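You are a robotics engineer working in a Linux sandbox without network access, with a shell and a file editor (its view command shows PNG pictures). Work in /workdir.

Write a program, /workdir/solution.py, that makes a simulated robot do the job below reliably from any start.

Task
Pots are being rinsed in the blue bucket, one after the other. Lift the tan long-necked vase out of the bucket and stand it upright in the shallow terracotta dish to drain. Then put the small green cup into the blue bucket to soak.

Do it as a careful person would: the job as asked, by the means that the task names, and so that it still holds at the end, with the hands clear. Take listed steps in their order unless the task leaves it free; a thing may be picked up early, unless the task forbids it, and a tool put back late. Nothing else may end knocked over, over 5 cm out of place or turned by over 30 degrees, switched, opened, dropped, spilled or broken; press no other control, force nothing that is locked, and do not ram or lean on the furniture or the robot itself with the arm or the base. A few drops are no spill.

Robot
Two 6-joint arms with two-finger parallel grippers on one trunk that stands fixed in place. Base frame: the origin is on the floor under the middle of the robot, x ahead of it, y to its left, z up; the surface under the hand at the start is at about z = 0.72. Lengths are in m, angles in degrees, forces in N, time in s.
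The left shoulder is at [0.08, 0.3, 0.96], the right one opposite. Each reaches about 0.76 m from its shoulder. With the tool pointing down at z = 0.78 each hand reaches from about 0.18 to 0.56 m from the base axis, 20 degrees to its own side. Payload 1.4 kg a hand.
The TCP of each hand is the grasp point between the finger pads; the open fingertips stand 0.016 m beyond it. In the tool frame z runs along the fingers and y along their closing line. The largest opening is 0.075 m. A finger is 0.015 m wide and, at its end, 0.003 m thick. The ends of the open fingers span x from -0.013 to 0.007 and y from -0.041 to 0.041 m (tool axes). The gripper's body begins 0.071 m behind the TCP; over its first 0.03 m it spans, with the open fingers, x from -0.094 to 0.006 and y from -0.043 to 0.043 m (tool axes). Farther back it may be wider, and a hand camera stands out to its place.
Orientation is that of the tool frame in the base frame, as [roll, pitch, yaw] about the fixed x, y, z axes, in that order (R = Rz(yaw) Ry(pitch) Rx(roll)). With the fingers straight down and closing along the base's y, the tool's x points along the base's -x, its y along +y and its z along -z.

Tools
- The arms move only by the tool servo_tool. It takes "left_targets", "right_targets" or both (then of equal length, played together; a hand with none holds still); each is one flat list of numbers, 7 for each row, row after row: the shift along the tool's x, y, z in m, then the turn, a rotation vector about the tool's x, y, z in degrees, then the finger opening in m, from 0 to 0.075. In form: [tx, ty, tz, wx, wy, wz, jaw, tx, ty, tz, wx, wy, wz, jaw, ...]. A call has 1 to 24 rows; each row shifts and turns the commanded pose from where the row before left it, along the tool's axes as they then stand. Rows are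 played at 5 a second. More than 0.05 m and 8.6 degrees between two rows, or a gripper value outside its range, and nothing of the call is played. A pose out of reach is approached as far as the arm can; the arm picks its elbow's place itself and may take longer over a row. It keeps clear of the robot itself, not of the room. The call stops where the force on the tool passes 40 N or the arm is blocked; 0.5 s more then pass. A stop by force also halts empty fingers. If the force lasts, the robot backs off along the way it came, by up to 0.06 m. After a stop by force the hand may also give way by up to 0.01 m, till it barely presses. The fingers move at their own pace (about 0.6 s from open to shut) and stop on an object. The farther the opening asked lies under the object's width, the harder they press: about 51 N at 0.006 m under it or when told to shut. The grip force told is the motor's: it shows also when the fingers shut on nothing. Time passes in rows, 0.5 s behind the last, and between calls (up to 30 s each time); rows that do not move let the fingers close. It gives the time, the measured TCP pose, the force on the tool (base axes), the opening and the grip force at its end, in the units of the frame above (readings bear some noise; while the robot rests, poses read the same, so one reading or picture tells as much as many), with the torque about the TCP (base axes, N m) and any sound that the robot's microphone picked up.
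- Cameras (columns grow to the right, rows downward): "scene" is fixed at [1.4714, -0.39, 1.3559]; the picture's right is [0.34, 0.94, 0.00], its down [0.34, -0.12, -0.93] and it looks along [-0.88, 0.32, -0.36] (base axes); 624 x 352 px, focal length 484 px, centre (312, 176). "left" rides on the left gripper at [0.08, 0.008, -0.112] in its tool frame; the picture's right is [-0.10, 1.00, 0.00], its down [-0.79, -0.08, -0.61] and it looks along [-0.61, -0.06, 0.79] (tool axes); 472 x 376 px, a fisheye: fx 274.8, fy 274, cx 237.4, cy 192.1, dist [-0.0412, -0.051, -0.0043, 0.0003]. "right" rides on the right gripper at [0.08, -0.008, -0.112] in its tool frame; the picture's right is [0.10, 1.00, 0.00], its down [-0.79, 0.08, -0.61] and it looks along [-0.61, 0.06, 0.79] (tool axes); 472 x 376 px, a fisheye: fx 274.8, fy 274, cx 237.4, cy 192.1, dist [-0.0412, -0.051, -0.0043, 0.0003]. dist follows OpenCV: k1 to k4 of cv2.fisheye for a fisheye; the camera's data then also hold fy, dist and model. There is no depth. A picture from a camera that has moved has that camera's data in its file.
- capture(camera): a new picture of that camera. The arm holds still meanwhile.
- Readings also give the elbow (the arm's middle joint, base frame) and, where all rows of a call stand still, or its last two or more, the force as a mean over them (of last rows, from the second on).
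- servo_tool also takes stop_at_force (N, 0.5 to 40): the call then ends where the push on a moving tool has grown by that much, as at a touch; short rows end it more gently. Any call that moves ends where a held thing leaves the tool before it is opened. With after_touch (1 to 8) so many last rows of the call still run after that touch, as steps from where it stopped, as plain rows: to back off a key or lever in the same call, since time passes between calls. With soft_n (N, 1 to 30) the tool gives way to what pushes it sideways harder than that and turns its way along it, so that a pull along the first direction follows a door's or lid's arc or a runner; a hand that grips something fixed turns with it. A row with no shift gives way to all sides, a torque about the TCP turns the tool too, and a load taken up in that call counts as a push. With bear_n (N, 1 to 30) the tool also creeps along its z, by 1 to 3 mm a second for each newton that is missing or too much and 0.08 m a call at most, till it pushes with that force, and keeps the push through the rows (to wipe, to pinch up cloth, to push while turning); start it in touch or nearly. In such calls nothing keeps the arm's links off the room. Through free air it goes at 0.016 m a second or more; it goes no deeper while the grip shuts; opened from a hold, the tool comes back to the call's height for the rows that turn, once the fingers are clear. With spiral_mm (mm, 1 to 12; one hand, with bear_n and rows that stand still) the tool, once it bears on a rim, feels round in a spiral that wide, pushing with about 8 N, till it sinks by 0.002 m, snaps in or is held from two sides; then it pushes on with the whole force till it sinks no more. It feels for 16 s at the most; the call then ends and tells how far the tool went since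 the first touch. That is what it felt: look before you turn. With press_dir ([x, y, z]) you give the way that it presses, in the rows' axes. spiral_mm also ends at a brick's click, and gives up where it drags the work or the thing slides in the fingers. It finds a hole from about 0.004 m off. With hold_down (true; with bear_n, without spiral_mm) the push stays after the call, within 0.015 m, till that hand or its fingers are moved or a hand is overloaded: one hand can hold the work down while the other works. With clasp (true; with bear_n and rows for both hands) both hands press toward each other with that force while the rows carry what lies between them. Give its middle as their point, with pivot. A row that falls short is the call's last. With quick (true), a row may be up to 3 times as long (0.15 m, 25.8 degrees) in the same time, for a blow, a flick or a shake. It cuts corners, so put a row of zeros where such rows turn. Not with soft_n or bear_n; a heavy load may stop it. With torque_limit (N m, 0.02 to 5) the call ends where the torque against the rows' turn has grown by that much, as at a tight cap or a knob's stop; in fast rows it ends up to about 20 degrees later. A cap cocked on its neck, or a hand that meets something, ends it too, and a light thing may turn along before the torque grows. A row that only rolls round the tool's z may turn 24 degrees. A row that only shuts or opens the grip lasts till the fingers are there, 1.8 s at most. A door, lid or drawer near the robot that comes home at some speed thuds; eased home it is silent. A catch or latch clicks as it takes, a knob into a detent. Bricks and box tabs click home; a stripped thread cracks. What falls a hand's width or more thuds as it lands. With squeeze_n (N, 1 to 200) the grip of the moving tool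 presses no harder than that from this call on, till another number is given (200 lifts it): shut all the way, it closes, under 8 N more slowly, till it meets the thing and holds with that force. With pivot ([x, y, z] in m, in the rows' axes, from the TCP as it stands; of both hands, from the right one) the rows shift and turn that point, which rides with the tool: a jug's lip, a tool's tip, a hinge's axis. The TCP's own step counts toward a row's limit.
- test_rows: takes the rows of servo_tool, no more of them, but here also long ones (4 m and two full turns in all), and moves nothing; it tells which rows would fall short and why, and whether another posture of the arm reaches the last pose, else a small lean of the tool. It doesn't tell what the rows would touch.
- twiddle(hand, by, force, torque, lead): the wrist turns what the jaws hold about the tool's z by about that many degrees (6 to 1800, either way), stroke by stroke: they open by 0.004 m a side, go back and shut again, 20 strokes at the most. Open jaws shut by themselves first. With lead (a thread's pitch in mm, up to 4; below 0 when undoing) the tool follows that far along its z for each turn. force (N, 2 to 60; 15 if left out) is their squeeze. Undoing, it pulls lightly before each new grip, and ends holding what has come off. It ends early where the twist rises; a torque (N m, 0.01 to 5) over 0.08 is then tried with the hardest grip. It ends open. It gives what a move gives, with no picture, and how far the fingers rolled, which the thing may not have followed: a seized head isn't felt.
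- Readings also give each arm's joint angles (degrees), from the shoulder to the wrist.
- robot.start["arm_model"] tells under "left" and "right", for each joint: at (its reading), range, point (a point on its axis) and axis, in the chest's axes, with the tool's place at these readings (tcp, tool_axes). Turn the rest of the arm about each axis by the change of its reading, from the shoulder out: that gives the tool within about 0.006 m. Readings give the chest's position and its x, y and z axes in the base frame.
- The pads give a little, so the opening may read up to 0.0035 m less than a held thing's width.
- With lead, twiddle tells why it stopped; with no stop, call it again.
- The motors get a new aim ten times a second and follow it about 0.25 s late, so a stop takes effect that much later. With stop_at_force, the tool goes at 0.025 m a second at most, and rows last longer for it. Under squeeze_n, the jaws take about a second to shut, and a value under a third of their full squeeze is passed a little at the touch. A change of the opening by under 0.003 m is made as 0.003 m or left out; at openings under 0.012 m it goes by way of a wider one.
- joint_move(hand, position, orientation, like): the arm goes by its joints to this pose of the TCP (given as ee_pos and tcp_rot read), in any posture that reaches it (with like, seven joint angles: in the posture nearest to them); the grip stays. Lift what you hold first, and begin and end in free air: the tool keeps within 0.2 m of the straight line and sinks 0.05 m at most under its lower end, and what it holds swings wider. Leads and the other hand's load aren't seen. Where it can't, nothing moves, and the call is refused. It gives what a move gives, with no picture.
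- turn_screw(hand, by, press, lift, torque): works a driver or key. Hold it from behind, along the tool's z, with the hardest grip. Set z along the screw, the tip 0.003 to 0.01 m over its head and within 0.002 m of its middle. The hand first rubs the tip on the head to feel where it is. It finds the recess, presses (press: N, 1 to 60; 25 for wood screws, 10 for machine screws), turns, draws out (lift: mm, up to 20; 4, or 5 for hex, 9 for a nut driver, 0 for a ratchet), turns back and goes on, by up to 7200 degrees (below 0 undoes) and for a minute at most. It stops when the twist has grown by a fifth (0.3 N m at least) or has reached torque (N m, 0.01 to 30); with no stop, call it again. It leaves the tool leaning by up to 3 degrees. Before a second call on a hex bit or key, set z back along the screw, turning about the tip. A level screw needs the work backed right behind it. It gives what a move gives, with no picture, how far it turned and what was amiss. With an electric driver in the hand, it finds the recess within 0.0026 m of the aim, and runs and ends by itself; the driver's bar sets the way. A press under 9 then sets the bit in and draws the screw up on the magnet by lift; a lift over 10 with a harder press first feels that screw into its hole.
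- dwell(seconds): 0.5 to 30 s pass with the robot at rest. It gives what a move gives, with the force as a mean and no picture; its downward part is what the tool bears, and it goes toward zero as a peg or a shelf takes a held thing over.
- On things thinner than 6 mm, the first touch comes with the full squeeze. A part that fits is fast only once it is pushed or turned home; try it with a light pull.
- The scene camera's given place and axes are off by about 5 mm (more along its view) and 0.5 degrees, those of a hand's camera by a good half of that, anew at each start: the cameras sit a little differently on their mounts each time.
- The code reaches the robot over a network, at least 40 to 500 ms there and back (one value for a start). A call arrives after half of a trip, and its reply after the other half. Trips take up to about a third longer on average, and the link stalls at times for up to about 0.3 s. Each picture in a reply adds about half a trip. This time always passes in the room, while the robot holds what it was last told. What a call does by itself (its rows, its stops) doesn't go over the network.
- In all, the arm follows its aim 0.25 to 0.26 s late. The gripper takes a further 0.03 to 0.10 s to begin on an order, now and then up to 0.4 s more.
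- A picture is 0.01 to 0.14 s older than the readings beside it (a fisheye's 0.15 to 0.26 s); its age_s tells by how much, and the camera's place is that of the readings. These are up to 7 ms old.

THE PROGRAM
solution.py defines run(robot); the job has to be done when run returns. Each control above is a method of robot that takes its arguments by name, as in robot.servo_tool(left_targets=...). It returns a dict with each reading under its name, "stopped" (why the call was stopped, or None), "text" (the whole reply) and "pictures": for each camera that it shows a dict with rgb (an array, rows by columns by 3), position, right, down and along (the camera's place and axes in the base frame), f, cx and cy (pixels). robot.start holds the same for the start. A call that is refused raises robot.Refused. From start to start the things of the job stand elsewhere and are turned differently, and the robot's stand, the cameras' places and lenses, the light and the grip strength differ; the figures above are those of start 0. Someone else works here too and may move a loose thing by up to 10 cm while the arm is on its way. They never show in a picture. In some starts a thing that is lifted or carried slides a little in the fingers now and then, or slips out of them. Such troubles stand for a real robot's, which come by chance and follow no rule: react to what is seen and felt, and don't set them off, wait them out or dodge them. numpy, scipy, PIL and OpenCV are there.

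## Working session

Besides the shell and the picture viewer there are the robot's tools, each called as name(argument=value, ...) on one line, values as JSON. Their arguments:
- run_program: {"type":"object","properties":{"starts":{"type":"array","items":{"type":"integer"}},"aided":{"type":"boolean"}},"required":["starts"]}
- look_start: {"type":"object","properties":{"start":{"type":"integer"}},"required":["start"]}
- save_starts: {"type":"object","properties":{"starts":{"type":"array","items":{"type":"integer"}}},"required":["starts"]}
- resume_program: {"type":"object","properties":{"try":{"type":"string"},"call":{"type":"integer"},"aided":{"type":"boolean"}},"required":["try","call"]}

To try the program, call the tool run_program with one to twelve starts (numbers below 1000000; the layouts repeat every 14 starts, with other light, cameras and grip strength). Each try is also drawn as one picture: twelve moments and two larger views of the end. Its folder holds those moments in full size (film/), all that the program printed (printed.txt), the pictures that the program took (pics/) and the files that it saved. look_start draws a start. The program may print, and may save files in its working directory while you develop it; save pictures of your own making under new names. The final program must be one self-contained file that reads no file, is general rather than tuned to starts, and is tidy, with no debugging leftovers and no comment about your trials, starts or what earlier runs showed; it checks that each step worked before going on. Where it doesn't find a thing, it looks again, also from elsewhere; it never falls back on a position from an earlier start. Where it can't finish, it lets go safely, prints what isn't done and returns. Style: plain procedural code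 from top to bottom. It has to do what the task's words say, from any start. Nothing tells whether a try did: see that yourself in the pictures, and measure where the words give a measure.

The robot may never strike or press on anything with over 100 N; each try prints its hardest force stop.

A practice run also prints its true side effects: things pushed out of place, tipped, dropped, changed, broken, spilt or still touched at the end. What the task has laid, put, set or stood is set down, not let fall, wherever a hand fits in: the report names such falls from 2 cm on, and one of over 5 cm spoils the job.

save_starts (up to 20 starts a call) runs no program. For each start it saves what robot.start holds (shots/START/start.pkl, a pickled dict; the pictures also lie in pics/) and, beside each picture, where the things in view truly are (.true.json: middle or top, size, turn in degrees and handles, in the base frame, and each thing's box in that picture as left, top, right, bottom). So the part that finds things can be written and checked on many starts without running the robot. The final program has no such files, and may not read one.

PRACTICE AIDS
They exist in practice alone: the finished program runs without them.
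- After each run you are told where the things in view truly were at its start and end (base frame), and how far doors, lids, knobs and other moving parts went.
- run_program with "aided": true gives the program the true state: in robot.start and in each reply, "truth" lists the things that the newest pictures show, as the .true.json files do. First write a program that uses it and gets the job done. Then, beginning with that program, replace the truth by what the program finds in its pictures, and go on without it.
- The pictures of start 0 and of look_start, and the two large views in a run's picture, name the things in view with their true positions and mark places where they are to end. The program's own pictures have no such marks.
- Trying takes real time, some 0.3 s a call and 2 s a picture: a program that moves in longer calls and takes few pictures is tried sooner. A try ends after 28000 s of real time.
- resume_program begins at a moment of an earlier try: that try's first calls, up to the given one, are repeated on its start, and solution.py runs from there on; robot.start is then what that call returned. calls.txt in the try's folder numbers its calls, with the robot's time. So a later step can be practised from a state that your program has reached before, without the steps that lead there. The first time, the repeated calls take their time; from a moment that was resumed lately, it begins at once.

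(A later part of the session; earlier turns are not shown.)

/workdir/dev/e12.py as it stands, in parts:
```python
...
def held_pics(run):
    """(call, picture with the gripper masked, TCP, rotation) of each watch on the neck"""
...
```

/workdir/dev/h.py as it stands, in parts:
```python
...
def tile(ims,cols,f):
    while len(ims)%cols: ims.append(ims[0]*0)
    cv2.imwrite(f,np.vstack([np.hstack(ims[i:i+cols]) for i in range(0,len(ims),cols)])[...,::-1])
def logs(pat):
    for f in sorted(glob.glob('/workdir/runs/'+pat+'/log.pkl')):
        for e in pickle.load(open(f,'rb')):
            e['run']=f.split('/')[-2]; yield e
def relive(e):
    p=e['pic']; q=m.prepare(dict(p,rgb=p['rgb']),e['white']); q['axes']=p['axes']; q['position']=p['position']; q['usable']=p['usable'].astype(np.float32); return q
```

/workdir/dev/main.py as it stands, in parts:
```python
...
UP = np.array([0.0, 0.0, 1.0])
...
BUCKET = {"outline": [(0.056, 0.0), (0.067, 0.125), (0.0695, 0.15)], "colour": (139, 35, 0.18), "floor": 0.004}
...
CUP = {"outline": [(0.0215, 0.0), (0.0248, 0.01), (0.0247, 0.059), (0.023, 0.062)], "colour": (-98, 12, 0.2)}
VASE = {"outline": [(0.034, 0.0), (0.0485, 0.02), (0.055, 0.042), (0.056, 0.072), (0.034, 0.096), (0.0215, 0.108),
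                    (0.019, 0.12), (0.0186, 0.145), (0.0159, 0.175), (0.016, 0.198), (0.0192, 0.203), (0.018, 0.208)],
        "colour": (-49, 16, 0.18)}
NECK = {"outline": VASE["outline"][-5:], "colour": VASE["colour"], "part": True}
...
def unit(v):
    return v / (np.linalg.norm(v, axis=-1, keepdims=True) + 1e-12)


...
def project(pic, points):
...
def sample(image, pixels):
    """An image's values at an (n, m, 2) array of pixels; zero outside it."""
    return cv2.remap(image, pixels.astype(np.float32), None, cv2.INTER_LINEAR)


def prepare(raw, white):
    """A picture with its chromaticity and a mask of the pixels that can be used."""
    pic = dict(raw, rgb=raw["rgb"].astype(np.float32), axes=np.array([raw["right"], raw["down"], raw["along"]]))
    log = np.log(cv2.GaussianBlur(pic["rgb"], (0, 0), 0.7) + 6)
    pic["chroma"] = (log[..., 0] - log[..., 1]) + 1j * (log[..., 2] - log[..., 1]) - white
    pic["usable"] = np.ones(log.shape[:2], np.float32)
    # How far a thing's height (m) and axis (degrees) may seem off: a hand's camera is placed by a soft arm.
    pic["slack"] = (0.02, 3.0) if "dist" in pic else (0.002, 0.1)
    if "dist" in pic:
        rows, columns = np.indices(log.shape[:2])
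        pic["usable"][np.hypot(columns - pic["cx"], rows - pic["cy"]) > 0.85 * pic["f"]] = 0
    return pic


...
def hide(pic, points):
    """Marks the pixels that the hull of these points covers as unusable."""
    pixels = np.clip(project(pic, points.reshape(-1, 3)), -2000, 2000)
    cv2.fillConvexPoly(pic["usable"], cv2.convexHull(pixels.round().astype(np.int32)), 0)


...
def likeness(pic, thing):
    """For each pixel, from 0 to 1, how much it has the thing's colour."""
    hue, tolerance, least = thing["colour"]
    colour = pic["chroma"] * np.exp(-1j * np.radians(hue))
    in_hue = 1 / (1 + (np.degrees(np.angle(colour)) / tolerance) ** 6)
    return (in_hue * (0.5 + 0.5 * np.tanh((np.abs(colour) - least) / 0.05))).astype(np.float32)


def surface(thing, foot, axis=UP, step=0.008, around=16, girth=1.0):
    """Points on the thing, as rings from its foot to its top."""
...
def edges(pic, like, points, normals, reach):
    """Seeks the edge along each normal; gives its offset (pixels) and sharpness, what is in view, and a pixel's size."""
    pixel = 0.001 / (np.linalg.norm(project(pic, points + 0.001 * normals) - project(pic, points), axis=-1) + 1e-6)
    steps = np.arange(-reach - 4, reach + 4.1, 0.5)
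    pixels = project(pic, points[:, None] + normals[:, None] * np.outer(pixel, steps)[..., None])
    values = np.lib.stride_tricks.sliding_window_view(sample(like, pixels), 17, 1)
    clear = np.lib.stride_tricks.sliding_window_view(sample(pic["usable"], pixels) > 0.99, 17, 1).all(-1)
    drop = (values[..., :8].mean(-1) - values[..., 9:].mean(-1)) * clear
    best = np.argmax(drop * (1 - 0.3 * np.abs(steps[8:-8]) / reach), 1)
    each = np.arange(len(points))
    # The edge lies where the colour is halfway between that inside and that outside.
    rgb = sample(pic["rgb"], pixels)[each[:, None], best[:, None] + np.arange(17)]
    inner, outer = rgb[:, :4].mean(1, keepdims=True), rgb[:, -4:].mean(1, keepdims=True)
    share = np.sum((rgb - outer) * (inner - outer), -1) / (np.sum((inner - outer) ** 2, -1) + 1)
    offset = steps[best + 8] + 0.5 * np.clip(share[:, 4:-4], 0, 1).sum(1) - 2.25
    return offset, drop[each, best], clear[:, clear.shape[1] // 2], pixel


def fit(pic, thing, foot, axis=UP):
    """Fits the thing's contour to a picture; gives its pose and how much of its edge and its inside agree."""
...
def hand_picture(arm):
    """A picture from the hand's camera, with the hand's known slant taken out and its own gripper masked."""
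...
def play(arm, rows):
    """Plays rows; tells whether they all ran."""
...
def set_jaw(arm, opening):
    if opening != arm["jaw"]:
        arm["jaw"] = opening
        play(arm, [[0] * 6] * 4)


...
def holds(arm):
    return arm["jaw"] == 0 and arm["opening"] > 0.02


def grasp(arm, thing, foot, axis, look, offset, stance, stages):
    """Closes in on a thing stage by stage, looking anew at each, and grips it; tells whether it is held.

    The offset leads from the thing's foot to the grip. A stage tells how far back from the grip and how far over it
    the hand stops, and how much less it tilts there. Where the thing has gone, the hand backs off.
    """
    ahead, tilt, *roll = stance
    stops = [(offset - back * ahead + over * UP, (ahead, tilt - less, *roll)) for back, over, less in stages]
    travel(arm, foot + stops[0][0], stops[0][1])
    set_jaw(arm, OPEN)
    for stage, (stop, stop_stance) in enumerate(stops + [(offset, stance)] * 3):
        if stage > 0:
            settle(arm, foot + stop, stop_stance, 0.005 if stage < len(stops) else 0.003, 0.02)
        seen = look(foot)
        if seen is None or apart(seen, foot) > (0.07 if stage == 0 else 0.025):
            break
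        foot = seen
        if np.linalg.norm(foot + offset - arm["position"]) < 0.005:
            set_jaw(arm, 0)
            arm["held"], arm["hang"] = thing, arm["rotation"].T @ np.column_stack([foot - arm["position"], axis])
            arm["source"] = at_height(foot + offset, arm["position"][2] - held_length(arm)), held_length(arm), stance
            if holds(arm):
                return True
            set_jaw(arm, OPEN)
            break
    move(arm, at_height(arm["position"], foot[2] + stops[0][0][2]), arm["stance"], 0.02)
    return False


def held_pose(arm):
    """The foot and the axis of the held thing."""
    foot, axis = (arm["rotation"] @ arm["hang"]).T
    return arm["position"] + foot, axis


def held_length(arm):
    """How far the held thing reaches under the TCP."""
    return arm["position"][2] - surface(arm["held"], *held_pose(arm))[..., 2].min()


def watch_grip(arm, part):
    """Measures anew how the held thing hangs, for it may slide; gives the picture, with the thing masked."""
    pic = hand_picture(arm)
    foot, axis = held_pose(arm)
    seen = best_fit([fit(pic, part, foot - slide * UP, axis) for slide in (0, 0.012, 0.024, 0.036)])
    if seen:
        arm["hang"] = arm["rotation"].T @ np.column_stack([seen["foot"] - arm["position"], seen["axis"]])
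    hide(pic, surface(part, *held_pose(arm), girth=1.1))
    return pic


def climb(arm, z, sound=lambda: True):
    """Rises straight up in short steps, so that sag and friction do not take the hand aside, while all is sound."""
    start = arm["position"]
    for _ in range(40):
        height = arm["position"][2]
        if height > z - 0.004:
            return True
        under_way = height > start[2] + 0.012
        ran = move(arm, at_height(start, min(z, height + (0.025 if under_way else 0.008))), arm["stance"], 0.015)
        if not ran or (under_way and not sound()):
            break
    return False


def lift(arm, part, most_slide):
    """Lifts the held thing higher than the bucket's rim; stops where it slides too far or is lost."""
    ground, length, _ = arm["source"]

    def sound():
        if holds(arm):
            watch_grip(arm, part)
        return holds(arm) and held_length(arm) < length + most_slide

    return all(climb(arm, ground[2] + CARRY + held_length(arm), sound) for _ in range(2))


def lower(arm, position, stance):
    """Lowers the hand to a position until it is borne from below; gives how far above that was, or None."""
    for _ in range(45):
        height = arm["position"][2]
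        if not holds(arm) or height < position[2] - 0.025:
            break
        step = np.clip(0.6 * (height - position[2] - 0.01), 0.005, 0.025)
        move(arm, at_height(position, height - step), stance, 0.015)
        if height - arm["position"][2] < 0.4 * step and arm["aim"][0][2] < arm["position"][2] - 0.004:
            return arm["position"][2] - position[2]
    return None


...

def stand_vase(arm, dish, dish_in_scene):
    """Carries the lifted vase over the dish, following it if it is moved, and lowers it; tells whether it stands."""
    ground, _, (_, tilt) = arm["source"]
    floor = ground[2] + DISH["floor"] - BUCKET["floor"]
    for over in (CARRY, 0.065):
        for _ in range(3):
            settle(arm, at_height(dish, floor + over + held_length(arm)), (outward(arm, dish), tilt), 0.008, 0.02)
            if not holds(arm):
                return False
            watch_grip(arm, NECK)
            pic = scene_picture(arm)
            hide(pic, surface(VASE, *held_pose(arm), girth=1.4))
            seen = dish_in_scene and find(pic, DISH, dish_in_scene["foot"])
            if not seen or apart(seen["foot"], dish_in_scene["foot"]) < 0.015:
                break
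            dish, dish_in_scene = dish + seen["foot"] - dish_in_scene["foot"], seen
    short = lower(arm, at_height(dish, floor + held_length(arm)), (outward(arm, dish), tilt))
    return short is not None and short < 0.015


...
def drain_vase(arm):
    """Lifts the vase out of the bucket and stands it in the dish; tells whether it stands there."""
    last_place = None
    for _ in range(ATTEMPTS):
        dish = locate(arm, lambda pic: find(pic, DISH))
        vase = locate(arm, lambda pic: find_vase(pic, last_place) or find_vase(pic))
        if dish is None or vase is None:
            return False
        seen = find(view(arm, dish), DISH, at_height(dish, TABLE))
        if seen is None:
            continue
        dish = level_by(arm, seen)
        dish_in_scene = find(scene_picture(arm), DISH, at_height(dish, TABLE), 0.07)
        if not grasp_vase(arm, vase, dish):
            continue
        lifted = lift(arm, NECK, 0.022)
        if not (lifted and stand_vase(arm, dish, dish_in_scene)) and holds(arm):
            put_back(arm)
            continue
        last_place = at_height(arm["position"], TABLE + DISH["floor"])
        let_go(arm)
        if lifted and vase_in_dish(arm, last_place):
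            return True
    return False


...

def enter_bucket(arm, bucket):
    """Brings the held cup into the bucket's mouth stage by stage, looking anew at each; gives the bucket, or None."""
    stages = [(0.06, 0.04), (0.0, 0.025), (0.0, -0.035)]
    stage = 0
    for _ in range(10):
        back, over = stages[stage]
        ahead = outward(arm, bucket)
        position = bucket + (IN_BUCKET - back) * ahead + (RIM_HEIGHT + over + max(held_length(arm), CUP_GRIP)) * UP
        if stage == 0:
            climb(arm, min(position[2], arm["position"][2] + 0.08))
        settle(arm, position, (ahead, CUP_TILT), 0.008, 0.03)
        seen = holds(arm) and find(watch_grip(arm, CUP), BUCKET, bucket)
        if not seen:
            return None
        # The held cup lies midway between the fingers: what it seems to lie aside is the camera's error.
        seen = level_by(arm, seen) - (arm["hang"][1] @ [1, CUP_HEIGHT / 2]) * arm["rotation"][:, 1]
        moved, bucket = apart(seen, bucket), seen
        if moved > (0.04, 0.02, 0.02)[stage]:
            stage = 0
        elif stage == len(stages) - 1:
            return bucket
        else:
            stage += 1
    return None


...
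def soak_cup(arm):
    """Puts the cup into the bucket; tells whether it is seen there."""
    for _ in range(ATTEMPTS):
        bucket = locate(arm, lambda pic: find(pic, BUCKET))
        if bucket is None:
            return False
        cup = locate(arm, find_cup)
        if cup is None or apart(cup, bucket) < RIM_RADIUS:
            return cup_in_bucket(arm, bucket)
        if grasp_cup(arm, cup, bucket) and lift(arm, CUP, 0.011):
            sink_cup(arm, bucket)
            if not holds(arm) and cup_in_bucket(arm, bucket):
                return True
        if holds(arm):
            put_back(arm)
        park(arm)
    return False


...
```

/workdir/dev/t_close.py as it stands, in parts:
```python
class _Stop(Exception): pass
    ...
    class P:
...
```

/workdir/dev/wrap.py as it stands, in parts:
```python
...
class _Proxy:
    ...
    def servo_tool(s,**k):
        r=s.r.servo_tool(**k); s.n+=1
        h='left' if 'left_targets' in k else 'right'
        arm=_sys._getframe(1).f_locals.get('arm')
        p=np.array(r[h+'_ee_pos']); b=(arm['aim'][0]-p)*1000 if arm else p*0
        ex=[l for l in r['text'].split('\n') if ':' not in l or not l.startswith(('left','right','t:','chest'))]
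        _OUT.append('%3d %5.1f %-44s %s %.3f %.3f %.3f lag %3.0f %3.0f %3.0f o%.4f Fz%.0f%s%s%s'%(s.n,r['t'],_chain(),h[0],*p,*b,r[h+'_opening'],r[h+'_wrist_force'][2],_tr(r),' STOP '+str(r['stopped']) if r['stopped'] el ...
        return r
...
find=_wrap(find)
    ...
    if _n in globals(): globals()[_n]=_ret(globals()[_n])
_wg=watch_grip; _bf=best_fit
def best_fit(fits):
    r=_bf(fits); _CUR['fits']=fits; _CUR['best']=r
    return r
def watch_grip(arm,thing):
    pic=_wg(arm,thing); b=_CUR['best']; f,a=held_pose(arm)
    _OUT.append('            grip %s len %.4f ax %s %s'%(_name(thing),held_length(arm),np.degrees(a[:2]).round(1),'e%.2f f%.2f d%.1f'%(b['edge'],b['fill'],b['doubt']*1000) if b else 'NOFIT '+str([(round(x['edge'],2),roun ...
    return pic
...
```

```bash
cd /workdir && sed -n 288,400p dev/main.py; cat dev/e12.py; cat dev/e9.py; cat dev/e6.py; nproc
```

```text
        hide(pic, part @ arm["rotation"].T + arm["position"])
    return pic


def level_by(arm, seen):
    """Takes a standing thing's axis for the true vertical and corrects the hand's reading; gives the thing's foot."""
    upright = turn_between(seen["axis"], UP)
    arm["slant"] = arm["slant"] @ arm["rotation"].T @ upright @ arm["rotation"]
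    arm["rotation"] = upright @ arm["rotation"]
    return arm["position"] + upright @ (seen["foot"] - arm["position"])


# ---------------------------------------------------------------- moving
# A stance is the level direction that the hand faces, the least tilt of its fingers and, if any, their roll.

def take_readings(arm, reply):
    name = arm["name"]
    arm["position"] = np.array(reply[name + "_ee_pos"])
    arm["rotation"] = Rotation.from_euler("xyz", reply[name + "_tcp_rot"], degrees=True).as_matrix() @ arm["slant"]
    arm["opening"] = reply[name + "_opening"]


def play(arm, rows):
    """Plays rows; tells whether they all ran."""
    for first in range(0, len(rows), 24):
        targets = [float(value) for row in rows[first:first + 24] for value in (*row, arm["jaw"])]
        reply = arm["robot"].servo_tool(**{arm["name"] + "_targets": targets})
        take_readings(arm, reply)
        if reply["stopped"]:
            arm["aim"] = arm["position"], arm["rotation"] @ arm["slant"].T
            return False
    return True


def move(arm, position, stance, pace=0.04):
    """Shifts the command, by at most pace (m) a row, by what the hand lacks of a pose: so the sag is carried along."""
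    start, start_rotation = arm["aim"]
    lack = attitude(stance[0], tilt_to_reach(arm, position, *stance), *stance[2:]) @ arm["rotation"].T
    arm["aim"] = position + lack @ (start - arm["position"]), lack @ start_rotation
    arm["stance"] = stance
    shift = start_rotation.T @ (arm["aim"][0] - start)
    turn = start_rotation.T @ Rotation.from_matrix(lack).as_rotvec()
    count = int(1.5 * max(np.linalg.norm(shift) / pace, np.linalg.norm(turn) / (3.2 * pace))) + 1
    share = np.linspace(0, 1, count + 1)
    share = share * share * (3 - 2 * share)
    rows = [[*Rotation.from_rotvec(-a * turn).apply(shift * (b - a)), *np.degrees(turn * (b - a))]
            for a, b in zip(share, share[1:])]
    return play(arm, rows + [[0] * 6])


def settle(arm, position, stance, tolerance=0.004, pace=0.04):
    """Moves to a pose and corrects for friction and sag; it does not push on against something in the way."""
    corrected = 0
    for _ in range(5):
        if not move(arm, position, stance, pace):
            return
        miss = np.linalg.norm(position - arm["position"])
        corrected += miss
        if miss < tolerance or corrected > 0.05:
            return


def set_jaw(arm, opening):
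    if opening != arm["jaw"]:
        arm["jaw"] = opening
        play(arm, [[0] * 6] * 4)


def travel(arm, position, stance):
    """Takes the empty hand to a pose, crossing the table at a height that is clear of the things."""
    if apart(position, arm["position"]) > 0.04:
        for place, place_stance in ((arm["position"], arm["stance"]), (position, stance)):
            if place[2] < CLEAR - 0.02:
                move(arm, at_height(place, CLEAR), place_stance)
    settle(arm, position, stance, 0.008)


def park(arm):
    """Withdraws the hand upward and toward its own side."""
    ahead = unit(np.array([1.0, 0.3 * np.sign(arm["base"][1]), 0.0]))
    travel(arm, at_height(arm["base"] + 0.25 * ahead, CLEAR + 0.02), (ahead, 35))


def view(arm, place, back=0.13):
    """Takes the empty hand to where its camera looks down on a place; gives the picture."""
    ahead = outward(arm, place)
    travel(arm, at_height(place - back * ahead, CLEAR), (ahead, 25))
    set_jaw(arm, OPEN)
    return hand_picture(arm)


def locate(arm, search):
    """Searches the scene camera's picture, then the hand camera's from several lookouts; gives a foot, or None."""
    seen = search(scene_picture(arm))
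    side = np.sign(arm["base"][1])
    for x, y in ((0.6, 0.2), (0.52, 0.0), (0.42, 0.15), (0.45, 0.35), (0.62, 0.35)):
        seen = seen or search(view(arm, np.array([x, side * y, TABLE])))
    if seen is None:
        park(arm)
        seen = search(scene_picture(arm))
    return seen and seen["foot"]


# ---------------------------------------------------------------- handling

def holds(arm):
    return arm["jaw"] == 0 and arm["opening"] > 0.02


def grasp(arm, thing, foot, axis, look, offset, stance, stages):
    """Closes in on a thing stage by stage, looking anew at each, and grips it; tells whether it is held.

    The offset leads from the thing's foot to the grip. A stage tells how far back from the grip and how far over it
from h import *
import re
def raw(f):
    j=json.load(open(f[:-4]+'.json')); j={k:(np.array(v) if isinstance(v,list) else v) for k,v in j.items()}; j['rgb']=cv2.imread(f)[...,::-1]; return j
def held_pics(run):
    """(call, picture with the gripper masked, TCP, rotation) of each watch on the neck"""
    L=open(f'/workdir/runs/{run}/trace.txt').read().split('\n'); files=sorted(glob.glob(f'/workdir/runs/{run}/pics/*_left.png'))[1:]
    white=next(e['white'] for e in logs(run) if e['cam']=='left'); k=0
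    for i,l in enumerate(L):
        if 'capture left' in l:
            f=files[k]; k+=1
            if 'grip NECK' in L[i+1]:
                pic=m.prepare(raw(f),white)
                A=np.array([[-0.10,1,0],[-0.79,-0.08,-0.61],[-0.61,-0.06,0.79]]); U,_,V=np.linalg.svd(pic['axes'].T@A); R=U@V
                p=pic['position']-R@[0.08,0.008,-0.112]
                for part in m.gripper_parts(0.035): m.hide(pic,part@R.T+p)
                yield int(l.split()[0]),pic,p,R
if __name__=='__main__':
  ims=[]
  for run,n in (('011_start25',23),('011_start28',45),('011_start30',25),('011_start22',55)):
    for c,pic,p,R in held_pics(run):
        if c==n:
            fits=[m.fit(pic,m.NECK,p-(0.17+s)*m.UP) for s in (0,0.012,0.024,0.036)]
            print(run,[(round((p-f['foot'])[2],3),round(f['edge'],2),round(float(f['fill']),2),round(f['doubt']*1e3,1)) for f in fits])
            it=[(m.NECK,fits[0]['foot'],fits[0]['axis'],(255,0,0)),(m.NECK,fits[3]['foot'],fits[3]['axis'],(0,255,0))]
            ims+=[crop(pic,it,330,pad=2),crop(pic,it,330,m.likeness(pic,m.NECK)*(0.4+0.6*pic['usable']),pad=2)]
  tile(ims,4,'/tmp/a.png')
# replay all logged finds with the current code; report differences
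from h import *
import sys,time
n=0;t0=time.time()
for e in logs(sys.argv[1]):
    if e['fn']!='find': continue
    pic=relive(e); 
    if 'slack' not in pic: continue
    th=getattr(m,e['thing'],None)
    if th is None: continue
    r=m.find(pic,th,*e['args'][0],**e['args'][1]); o=e['res']; n+=1
    mid=th['outline'][-1][1]
    d=None if not(r and o) else np.linalg.norm(r['foot']+mid*r['axis']-o['foot']-mid*o['axis'])
    if bool(r)!=bool(o) or (d and d>0.003):
        t=e['truth'].get({'BUCKET':'tub','NECK':'vase'}.get(e['thing'],e['thing'].lower()))
        f=lambda x:x and (x['foot'].round(3),round(x['edge'],2),round(float(x['fill']),2),round(x['doubt']*1e3,1))
        print(e['run'],e['n'],e['cam'],e['thing'],'old',f(o),'new',f(r),'true',t)
print(n,time.time()-t0)
from h import *
import time
for i in range(20):
    s,T=start(i); p=scene(s); t=time.time()
    o=[]
    for n,k,r in (('vase','vase',m.find_vase(p)),('dish','dish',m.find(p,m.DISH)),('tub','tub',m.find(p,m.BUCKET)),('cup','cup',m.find(p,m.CUP)),('V','vase',m.find(p,m.VASE))):
        o.append('%s %s e%.2f f%.2f d%.0f'%(n,((r['foot']-T[k])*1000).round().astype(int)[:2],r['edge'],r['fill'],r['doubt']*1000) if r else n+' NONE')
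    print(i,' | '.join(o),'%.1fs'%(time.time()-t))
2
```

```bash
cd /workdir/dev && cat > e16.py <<'E'
from h import *
np.set_printoptions(linewidth=200)
for s in range(20,32):
    done=set()
    for e in logs(f'011_start{s}'):
        k=(e['thing'],e['cam'])
        if k in done or e['thing'] not in('DISH','NECK','CUP','BUCKET') or e['fn']=='x': continue
        t=e['truth'].get({'BUCKET':'tub','NECK':'vase'}.get(e['thing'],e['thing'].lower()))
        if not t: continue
        done.add(k); pic=relive(e); th=getattr(m,e['thing'])
        f,a=(e['res']['foot'],e['res']['axis']) if e['res'] else (np.array([*t[0][:2],t[2]]),m.UP)
        px=m.project(pic,m.surface(th,f,a,0.003,48,0.8)); ok=m.sample(pic['usable'],px)>.99
        c=m.sample(pic['rgb'],px)[ok]
        if len(c) and (c>243).mean(0).max()>0.15: print(s,k,'clip',(c>243).mean(0).round(2),'med',np.median(c,0).round(),'white',np.round(e['white'],2),'like %.2f'%m.sample(m.likeness(pic,th),px)[ok].mean(), 'img clip',(pic['rgb']>243).mean((0,1)).round(2))
E
python3 e16.py; ls ../runs/011_start25/pics | head -20
```

```text
21 ('DISH', 'scene') clip [0.46 0.   0.  ] med [235. 160.  98.] white (0.07-0.12j) like 0.89 img clip [0.04 0.03 0.02]
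21 ('DISH', 'left') clip [0.56 0.   0.  ] med [253. 178. 115.] white (0.08-0.09j) like 0.75 img clip [0.05 0.01 0.01]
22 ('NECK', 'left') clip [0.56 0.   0.  ] med [250. 173. 116.] white (0.17-0.14j) like 0.83 img clip [0.15 0.06 0.01]
23 ('NECK', 'left') clip [0.27 0.   0.  ] med [236. 173. 124.] white (0.1-0.08j) like 0.98 img clip [0.11 0.07 0.02]
25 ('DISH', 'scene') clip [0.42 0.   0.  ] med [188. 119.  82.] white (0.1-0.06j) like 0.56 img clip [0.04 0.02 0.02]
25 ('DISH', 'left') clip [0.8 0.  0. ] med [253. 174. 114.] white (0.2-0.14j) like 0.51 img clip [0.06 0.   0.  ]
26 ('NECK', 'left') clip [0.26 0.   0.  ] med [228. 162. 108.] white (0.13-0.14j) like 0.98 img clip [0.09 0.03 0.01]
29 ('DISH', 'scene') clip [0.29 0.   0.  ] med [194. 127.  93.] white (0.1-0.12j) like 0.65 img clip [0.03 0.02 0.02]
29 ('DISH', 'left') clip [0.81 0.   0.  ] med [254. 191. 128.] white (0.14-0.17j) like 0.50 img clip [0.08 0.02 0.01]
000_left.json
000_left.png
000_right.json
000_right.png
000_scene.json
000_scene.png
001_scene.json
001_scene.png
002_scene.json
002_scene.png
004_left.json
004_left.png
005_scene.json
005_scene.png
010_left.json
010_left.png
012_left.json
012_left.png
016_left.json
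016_left.png
```

```bash
cd /workdir/dev && cp main.py main_v3.py && python3 - <<'E'
s=open('main.py').read()
s=s.replace('''    colour = pic["chroma"] * np.exp(-1j * np.radians(hue))
''','''    # Where strong light clips the red, a pixel may be redder than it reads.
    lack = np.clip(pic["chroma"].imag / np.tan(np.radians(hue)) - pic["chroma"].real, 0, 0.3)
    colour = (pic["chroma"] + lack * pic["clipped"]) * np.exp(-1j * np.radians(hue))
''')
s=s.replace('''    pic["usable"] = np.ones(log.shape[:2], np.float32)
''','''    pic["clipped"] = np.clip((np.exp(log[..., 0]) - 240) / 12, 0, 1)
    pic["usable"] = np.ones(log.shape[:2], np.float32)
''')
open('main.py','w').write(s)
E
python3 e16.py; python3 - <<'E'
import sys; sys.path.insert(0,'/workdir/dev')
from h import *
ims=[]
for s,cam in ((25,'scene'),(25,'left'),(29,'left'),(22,'left'),(29,'scene'),(23,'left')):
    e=next(e for e in logs(f'011_start{s}') if e['cam']==cam and (cam=='scene' or e['thing']==('DISH' if s in(25,29) else 'NECK')))
    pic=relive(e)
    r=lambda a:cv2.resize(a,(400,280))
    ims+=[r(pic['rgb'].astype(np.uint8)),r(np.dstack([(m.likeness(pic,m.VASE)*255).astype(np.uint8)]*3))]
tile(ims,4,'/tmp/a.png')
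E
```

```text
21 ('DISH', 'scene') clip [0.46 0.   0.  ] med [235. 160.  98.] white (0.07-0.12j) like 0.99 img clip [0.04 0.03 0.02]
21 ('DISH', 'left') clip [0.56 0.   0.  ] med [253. 178. 115.] white (0.08-0.09j) like 0.99 img clip [0.05 0.01 0.01]
22 ('NECK', 'left') clip [0.56 0.   0.  ] med [250. 173. 116.] white (0.17-0.14j) like 0.99 img clip [0.15 0.06 0.01]
23 ('NECK', 'left') clip [0.27 0.   0.  ] med [236. 173. 124.] white (0.1-0.08j) like 0.99 img clip [0.11 0.07 0.02]
25 ('DISH', 'scene') clip [0.42 0.   0.  ] med [188. 119.  82.] white (0.1-0.06j) like 0.82 img clip [0.04 0.02 0.02]
25 ('DISH', 'left') clip [0.8 0.  0. ] med [253. 174. 114.] white (0.2-0.14j) like 0.97 img clip [0.06 0.   0.  ]
26 ('NECK', 'left') clip [0.26 0.   0.  ] med [228. 162. 108.] white (0.13-0.14j) like 0.99 img clip [0.09 0.03 0.01]
29 ('DISH', 'scene') clip [0.29 0.   0.  ] med [194. 127.  93.] white (0.1-0.12j) like 0.71 img clip [0.03 0.02 0.02]
29 ('DISH', 'left') clip [0.81 0.   0.  ] med [254. 191. 128.] white (0.14-0.17j) like 0.91 img clip [0.08 0.02 0.01]
```

View /tmp/a.png

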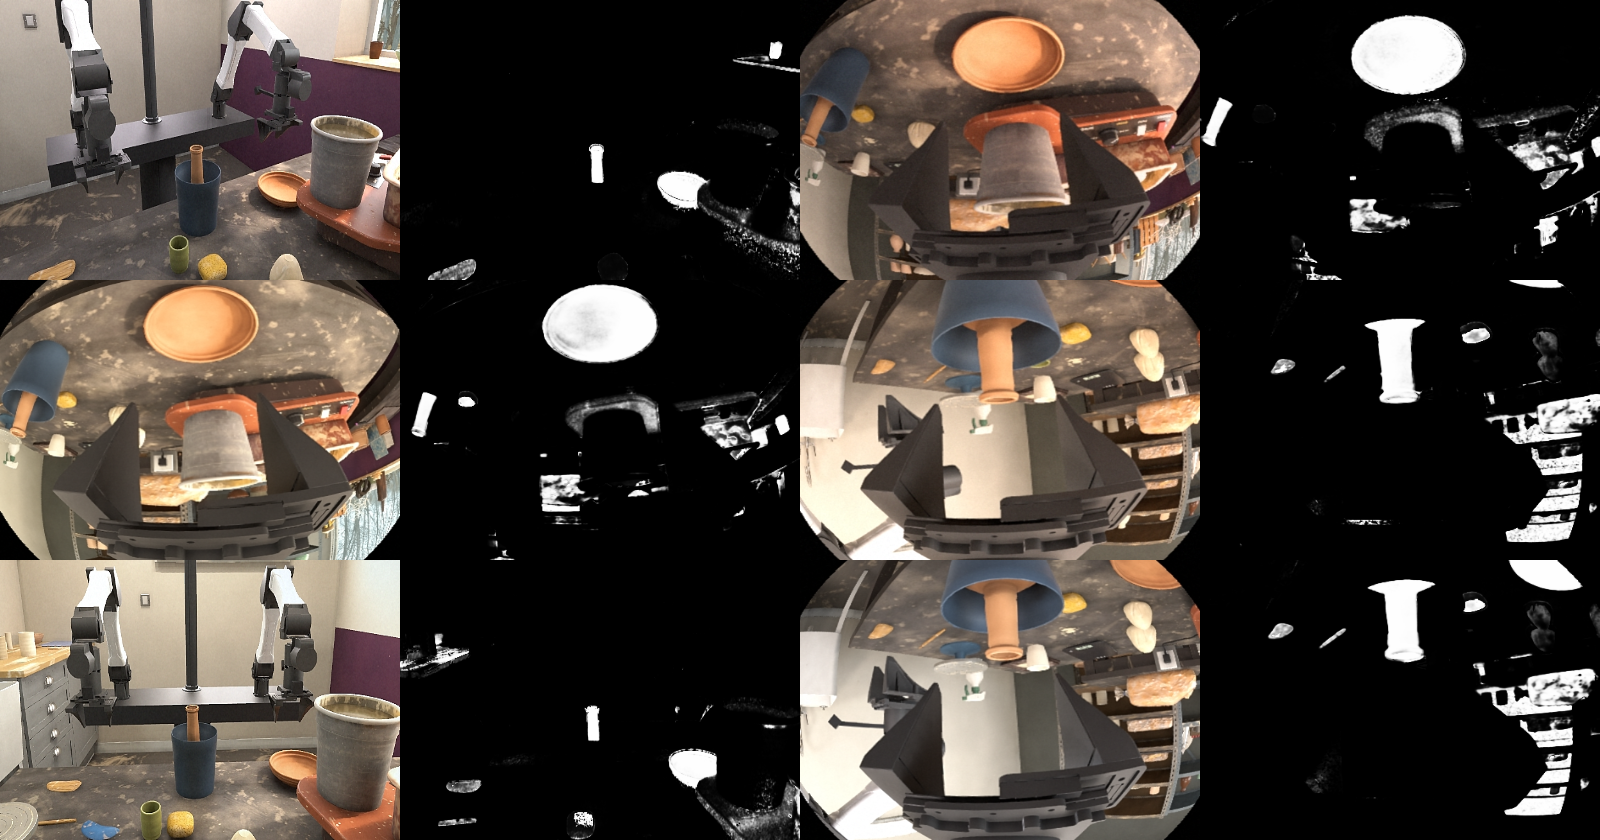

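```bash
cd /workdir/dev && python3 - <<'E'
s=open('main.py').read()
def rep(a,b):
    global s
    assert s.count(a)==1,(a,s.count(a))
    s=s.replace(a,b)
rep('''"""Seeks the edge along each normal; gives its offset (pixels) and sharpness, what is in view, and a pixel's size."""''',
    '''"""Seeks the edge along each normal; gives its offset (pixels), its sharpness, what is in view, a pixel's size."""''')
rep('''def play(arm, rows):''','''def play(arm, rows, **options):''')
rep('''servo_tool(**{arm["name"] + "_targets": targets})''','''servo_tool(**{arm["name"] + "_targets": targets}, **options)''')
rep('''def travel(arm, position, stance):''','''def shut_jaw(arm):
    """Shuts the fingers softly, so as not to jolt what they meet, and then squeezes."""
    arm["jaw"] = 0
    for squeeze in (3, 200):
        play(arm, [[0] * 6] * 4, squeeze_n=squeeze)


def travel(arm, position, stance):''')
rep('''            set_jaw(arm, 0)
''','''            shut_jaw(arm)
''')
a=s.index('def watch_grip'); b=s.index('def climb')
s=s[:a]+s[b:]
rep('''def lift(arm, part, most_slide):
    """Lifts the held thing higher than the bucket's rim; stops where it slides too far or is lost."""''','''def lift(arm, watch, most_slide):
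    """Lifts the held thing higher than the bucket's rim, watching it; stops where it slides too far or is lost."""''')
rep('''            watch_grip(arm, part)
''','''            watch(arm)
''')
rep('''    """Lowers the hand to a position until it is borne from below; gives how far above that was, or None."""
    for _ in range(45):
        height = arm["position"][2]
        if not holds(arm) or height < position[2] - 0.025:
            break''','''    """Lowers the hand toward a position until it is borne from below; gives how far above that was, or None."""
    for _ in range(45):
        height = arm["position"][2]
        if not holds(arm):
            break''')
rep('''def stand_vase(''','''def watch_vase(arm):
    """Measures how far the held vase has slid, by where its colour ends at the lip."""
    pic = hand_picture(arm)
    foot, axis = held_pose(arm)
    gripped = foot + ((arm["position"] - foot) @ axis) * axis
    aside = unit(np.cross(pic["position"] - gripped, axis))
    radius, height = VASE["outline"][-1]
    overs = np.arange(-0.006, 0.05, 0.0005)
    front = gripped + radius * np.cross(axis, aside) + np.outer(overs, axis)
    strip = front[:, None] + np.outer(np.linspace(-0.005, 0.005, 7), aside)
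    like = sample(likeness(pic, VASE) * pic["usable"], project(pic, strip)).mean(1)
    drop = np.convolve(like, [-1] * 8 + [1] * 8, "valid") / 8
    if drop.max() > 0.5:
        foot = gripped + (overs[7 + drop.argmax()] - height) * axis
        arm["hang"][:, 0] = (foot - arm["position"]) @ arm["rotation"]


def stand_vase(''')
rep('''            watch_grip(arm, NECK)
''','''            watch_vase(arm)
''')
rep('''lift(arm, NECK, 0.022)''','''lift(arm, watch_vase, 0.035)''')
rep('''def enter_bucket(''','''def watch_cup(arm):
    """Measures anew how the held cup hangs, for it may slide; gives the picture, with the cup masked."""
    pic = hand_picture(arm)
    foot, axis = held_pose(arm)
    seen = best_fit([fit(pic, CUP, foot - slide * UP, axis) for slide in (0, 0.012, 0.024)])
    if seen:
        arm["hang"] = arm["rotation"].T @ np.column_stack([seen["foot"] - arm["position"], seen["axis"]])
    hide(pic, surface(CUP, *held_pose(arm), girth=1.1))
    return pic


def enter_bucket(''')
rep('''find(watch_grip(arm, CUP), BUCKET''','''find(watch_cup(arm), BUCKET''')
rep('''lift(arm, CUP, 0.011)''','''lift(arm, watch_cup, 0.011)''')
open('main.py','w').write(s)

w=open('wrap.py').read()
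w=w.replace("_wg=watch_grip; _bf=best_fit","_wg=watch_cup; _wv=watch_vase; _bf=best_fit")
w=w.replace("""def watch_grip(arm,thing):
    pic=_wg(arm,thing); b""","""def watch_vase(arm):
    h=arm['hang'].copy(); _wv(arm)
    _OUT.append('            grip VASE len %.4f %s'%(held_length(arm),'NOFIT?' if (h==arm['hang']).all() else ''))
def watch_cup(arm):
    thing=CUP; pic=_wg(arm); b""")
open('wrap.py','w').write(w)
E
cat > e17.py <<'E'
from e12 import *
from multiprocessing import Pool
def one(s):
    run=f'011_start{s}'; o=[]
    for c,pic,p,R in held_pics(run):
        arm={'position':p,'rotation':R,'hang':R.T@np.column_stack([-0.17*m.UP,m.UP]),'held':m.VASE}
        m.hand_picture=lambda a:pic
        h=arm['hang'].copy(); m.watch_vase(arm)
        o.append('%.0f%s'%((m.held_length(arm)-0.17)*1000,'?' if (h==arm['hang']).all() else ''))
    return run[-2:]+' '+' '.join(o[:40])
with Pool(2) as P: print('\n'.join(P.map(one,range(20,32))))
E
python3 e17.py; timeout 500 python3 e9.py '011*' | cut -c1-220
```

```text
20 2 2 2 2 2 2 5 5 7 7
21 1 2 1 1 1 1 1 1 -5 1
22 -1 -1 -2 -1 -1 -1 -2 -2 -5 -5 1 1 1 1 1 1 1 -5 1 1 1 1 1 1 1 1 2 -5 -6
23 -1 -1 -1 -1 -1 -1 -1 -5 -4
24 2 2 2 2 2 2 2 2 -4 2
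25 2 1 1
26 1 1 1 1 1 1 1 1 -5 -2
27 2 2 2 2 2 2 2 2 -5 0
28 3 3 3 3 3 3 3 3 3 3
29 0 1 1 1 1 1 1 0 0
30 -0 -0 3 0 1 1 1 1 1 1 1 -5 -3
31 1 2 2 2 2 2 2 2 2
011_start22 9 left NECK old (array([ 0.441, -0.054,  0.723]), np.float64(0.47), 0.86, np.float64(9.3)) new (array([ 0.429, -0.038,  0.726]), np.float64(0.52), 0.99, np.float64(6.4)) true ((0.441, -0.032, 0.829), 2, 0.722
011_start22 111 left NECK old None new (array([ 0.397, -0.044,  0.723]), np.float64(0.34), 0.95, np.float64(8.8)) true ((0.417, -0.037, 0.832), 11, 0.719)
011_start22 196 left NECK old (array([ 0.392, -0.041,  0.727]), np.float64(0.53), 0.98, np.float64(6.3)) new (array([ 0.393, -0.042,  0.738]), np.float64(0.95), 0.98, np.float64(5.1)) true ((0.409, -0.037, 0.828), 1, 0.7
011_start22 220 left NECK old (array([ 0.393, -0.042,  0.725]), np.float64(0.56), 0.98, np.float64(6.2)) new (array([ 0.394, -0.043,  0.738]), np.float64(0.91), 0.97, np.float64(5.0)) true ((0.409, -0.037, 0.828), 1, 0.7
011_start25 4 left DISH old (array([0.503, 0.306, 0.718]), np.float64(0.84), 0.45, np.float64(3.8)) new (array([0.497, 0.307, 0.721]), np.float64(0.86), 0.97, np.float64(4.3)) true ((0.489, 0.305, 0.74), 0, 0.72)
011_start25 37 left DISH old None new (array([0.492, 0.305, 0.726]), np.float64(0.92), 0.97, np.float64(3.9)) true ((0.489, 0.305, 0.74), 0, 0.72)
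011_start25 41 left DISH old None new (array([0.492, 0.304, 0.725]), np.float64(0.9), 0.97, np.float64(3.9)) true ((0.489, 0.305, 0.74), 0, 0.72)
011_start25 45 left DISH old None new (array([0.491, 0.305, 0.726]), np.float64(0.92), 0.97, np.float64(3.9)) true ((0.489, 0.305, 0.74), 0, 0.72)
011_start25 49 left DISH old None new (array([0.491, 0.304, 0.726]), np.float64(0.93), 0.97, np.float64(3.8)) true ((0.489, 0.305, 0.74), 0, 0.72)
011_start25 53 left DISH old (array([0.5  , 0.301, 0.719]), np.float64(0.81), 0.49, np.float64(4.0)) new (array([0.491, 0.304, 0.728]), np.float64(0.92), 0.97, np.float64(4.0)) true ((0.489, 0.305, 0.74), 0, 0.72)
011_start29 62 left NECK old (array([0.417, 0.334, 0.718]), np.float64(0.61), 0.75, np.float64(11.5)) new (array([0.413, 0.334, 0.719]), np.float64(0.75), 0.85, np.float64(9.5)) true ((0.414, 0.339, 0.831), 0, 0.727)
369 135.53853607177734
```

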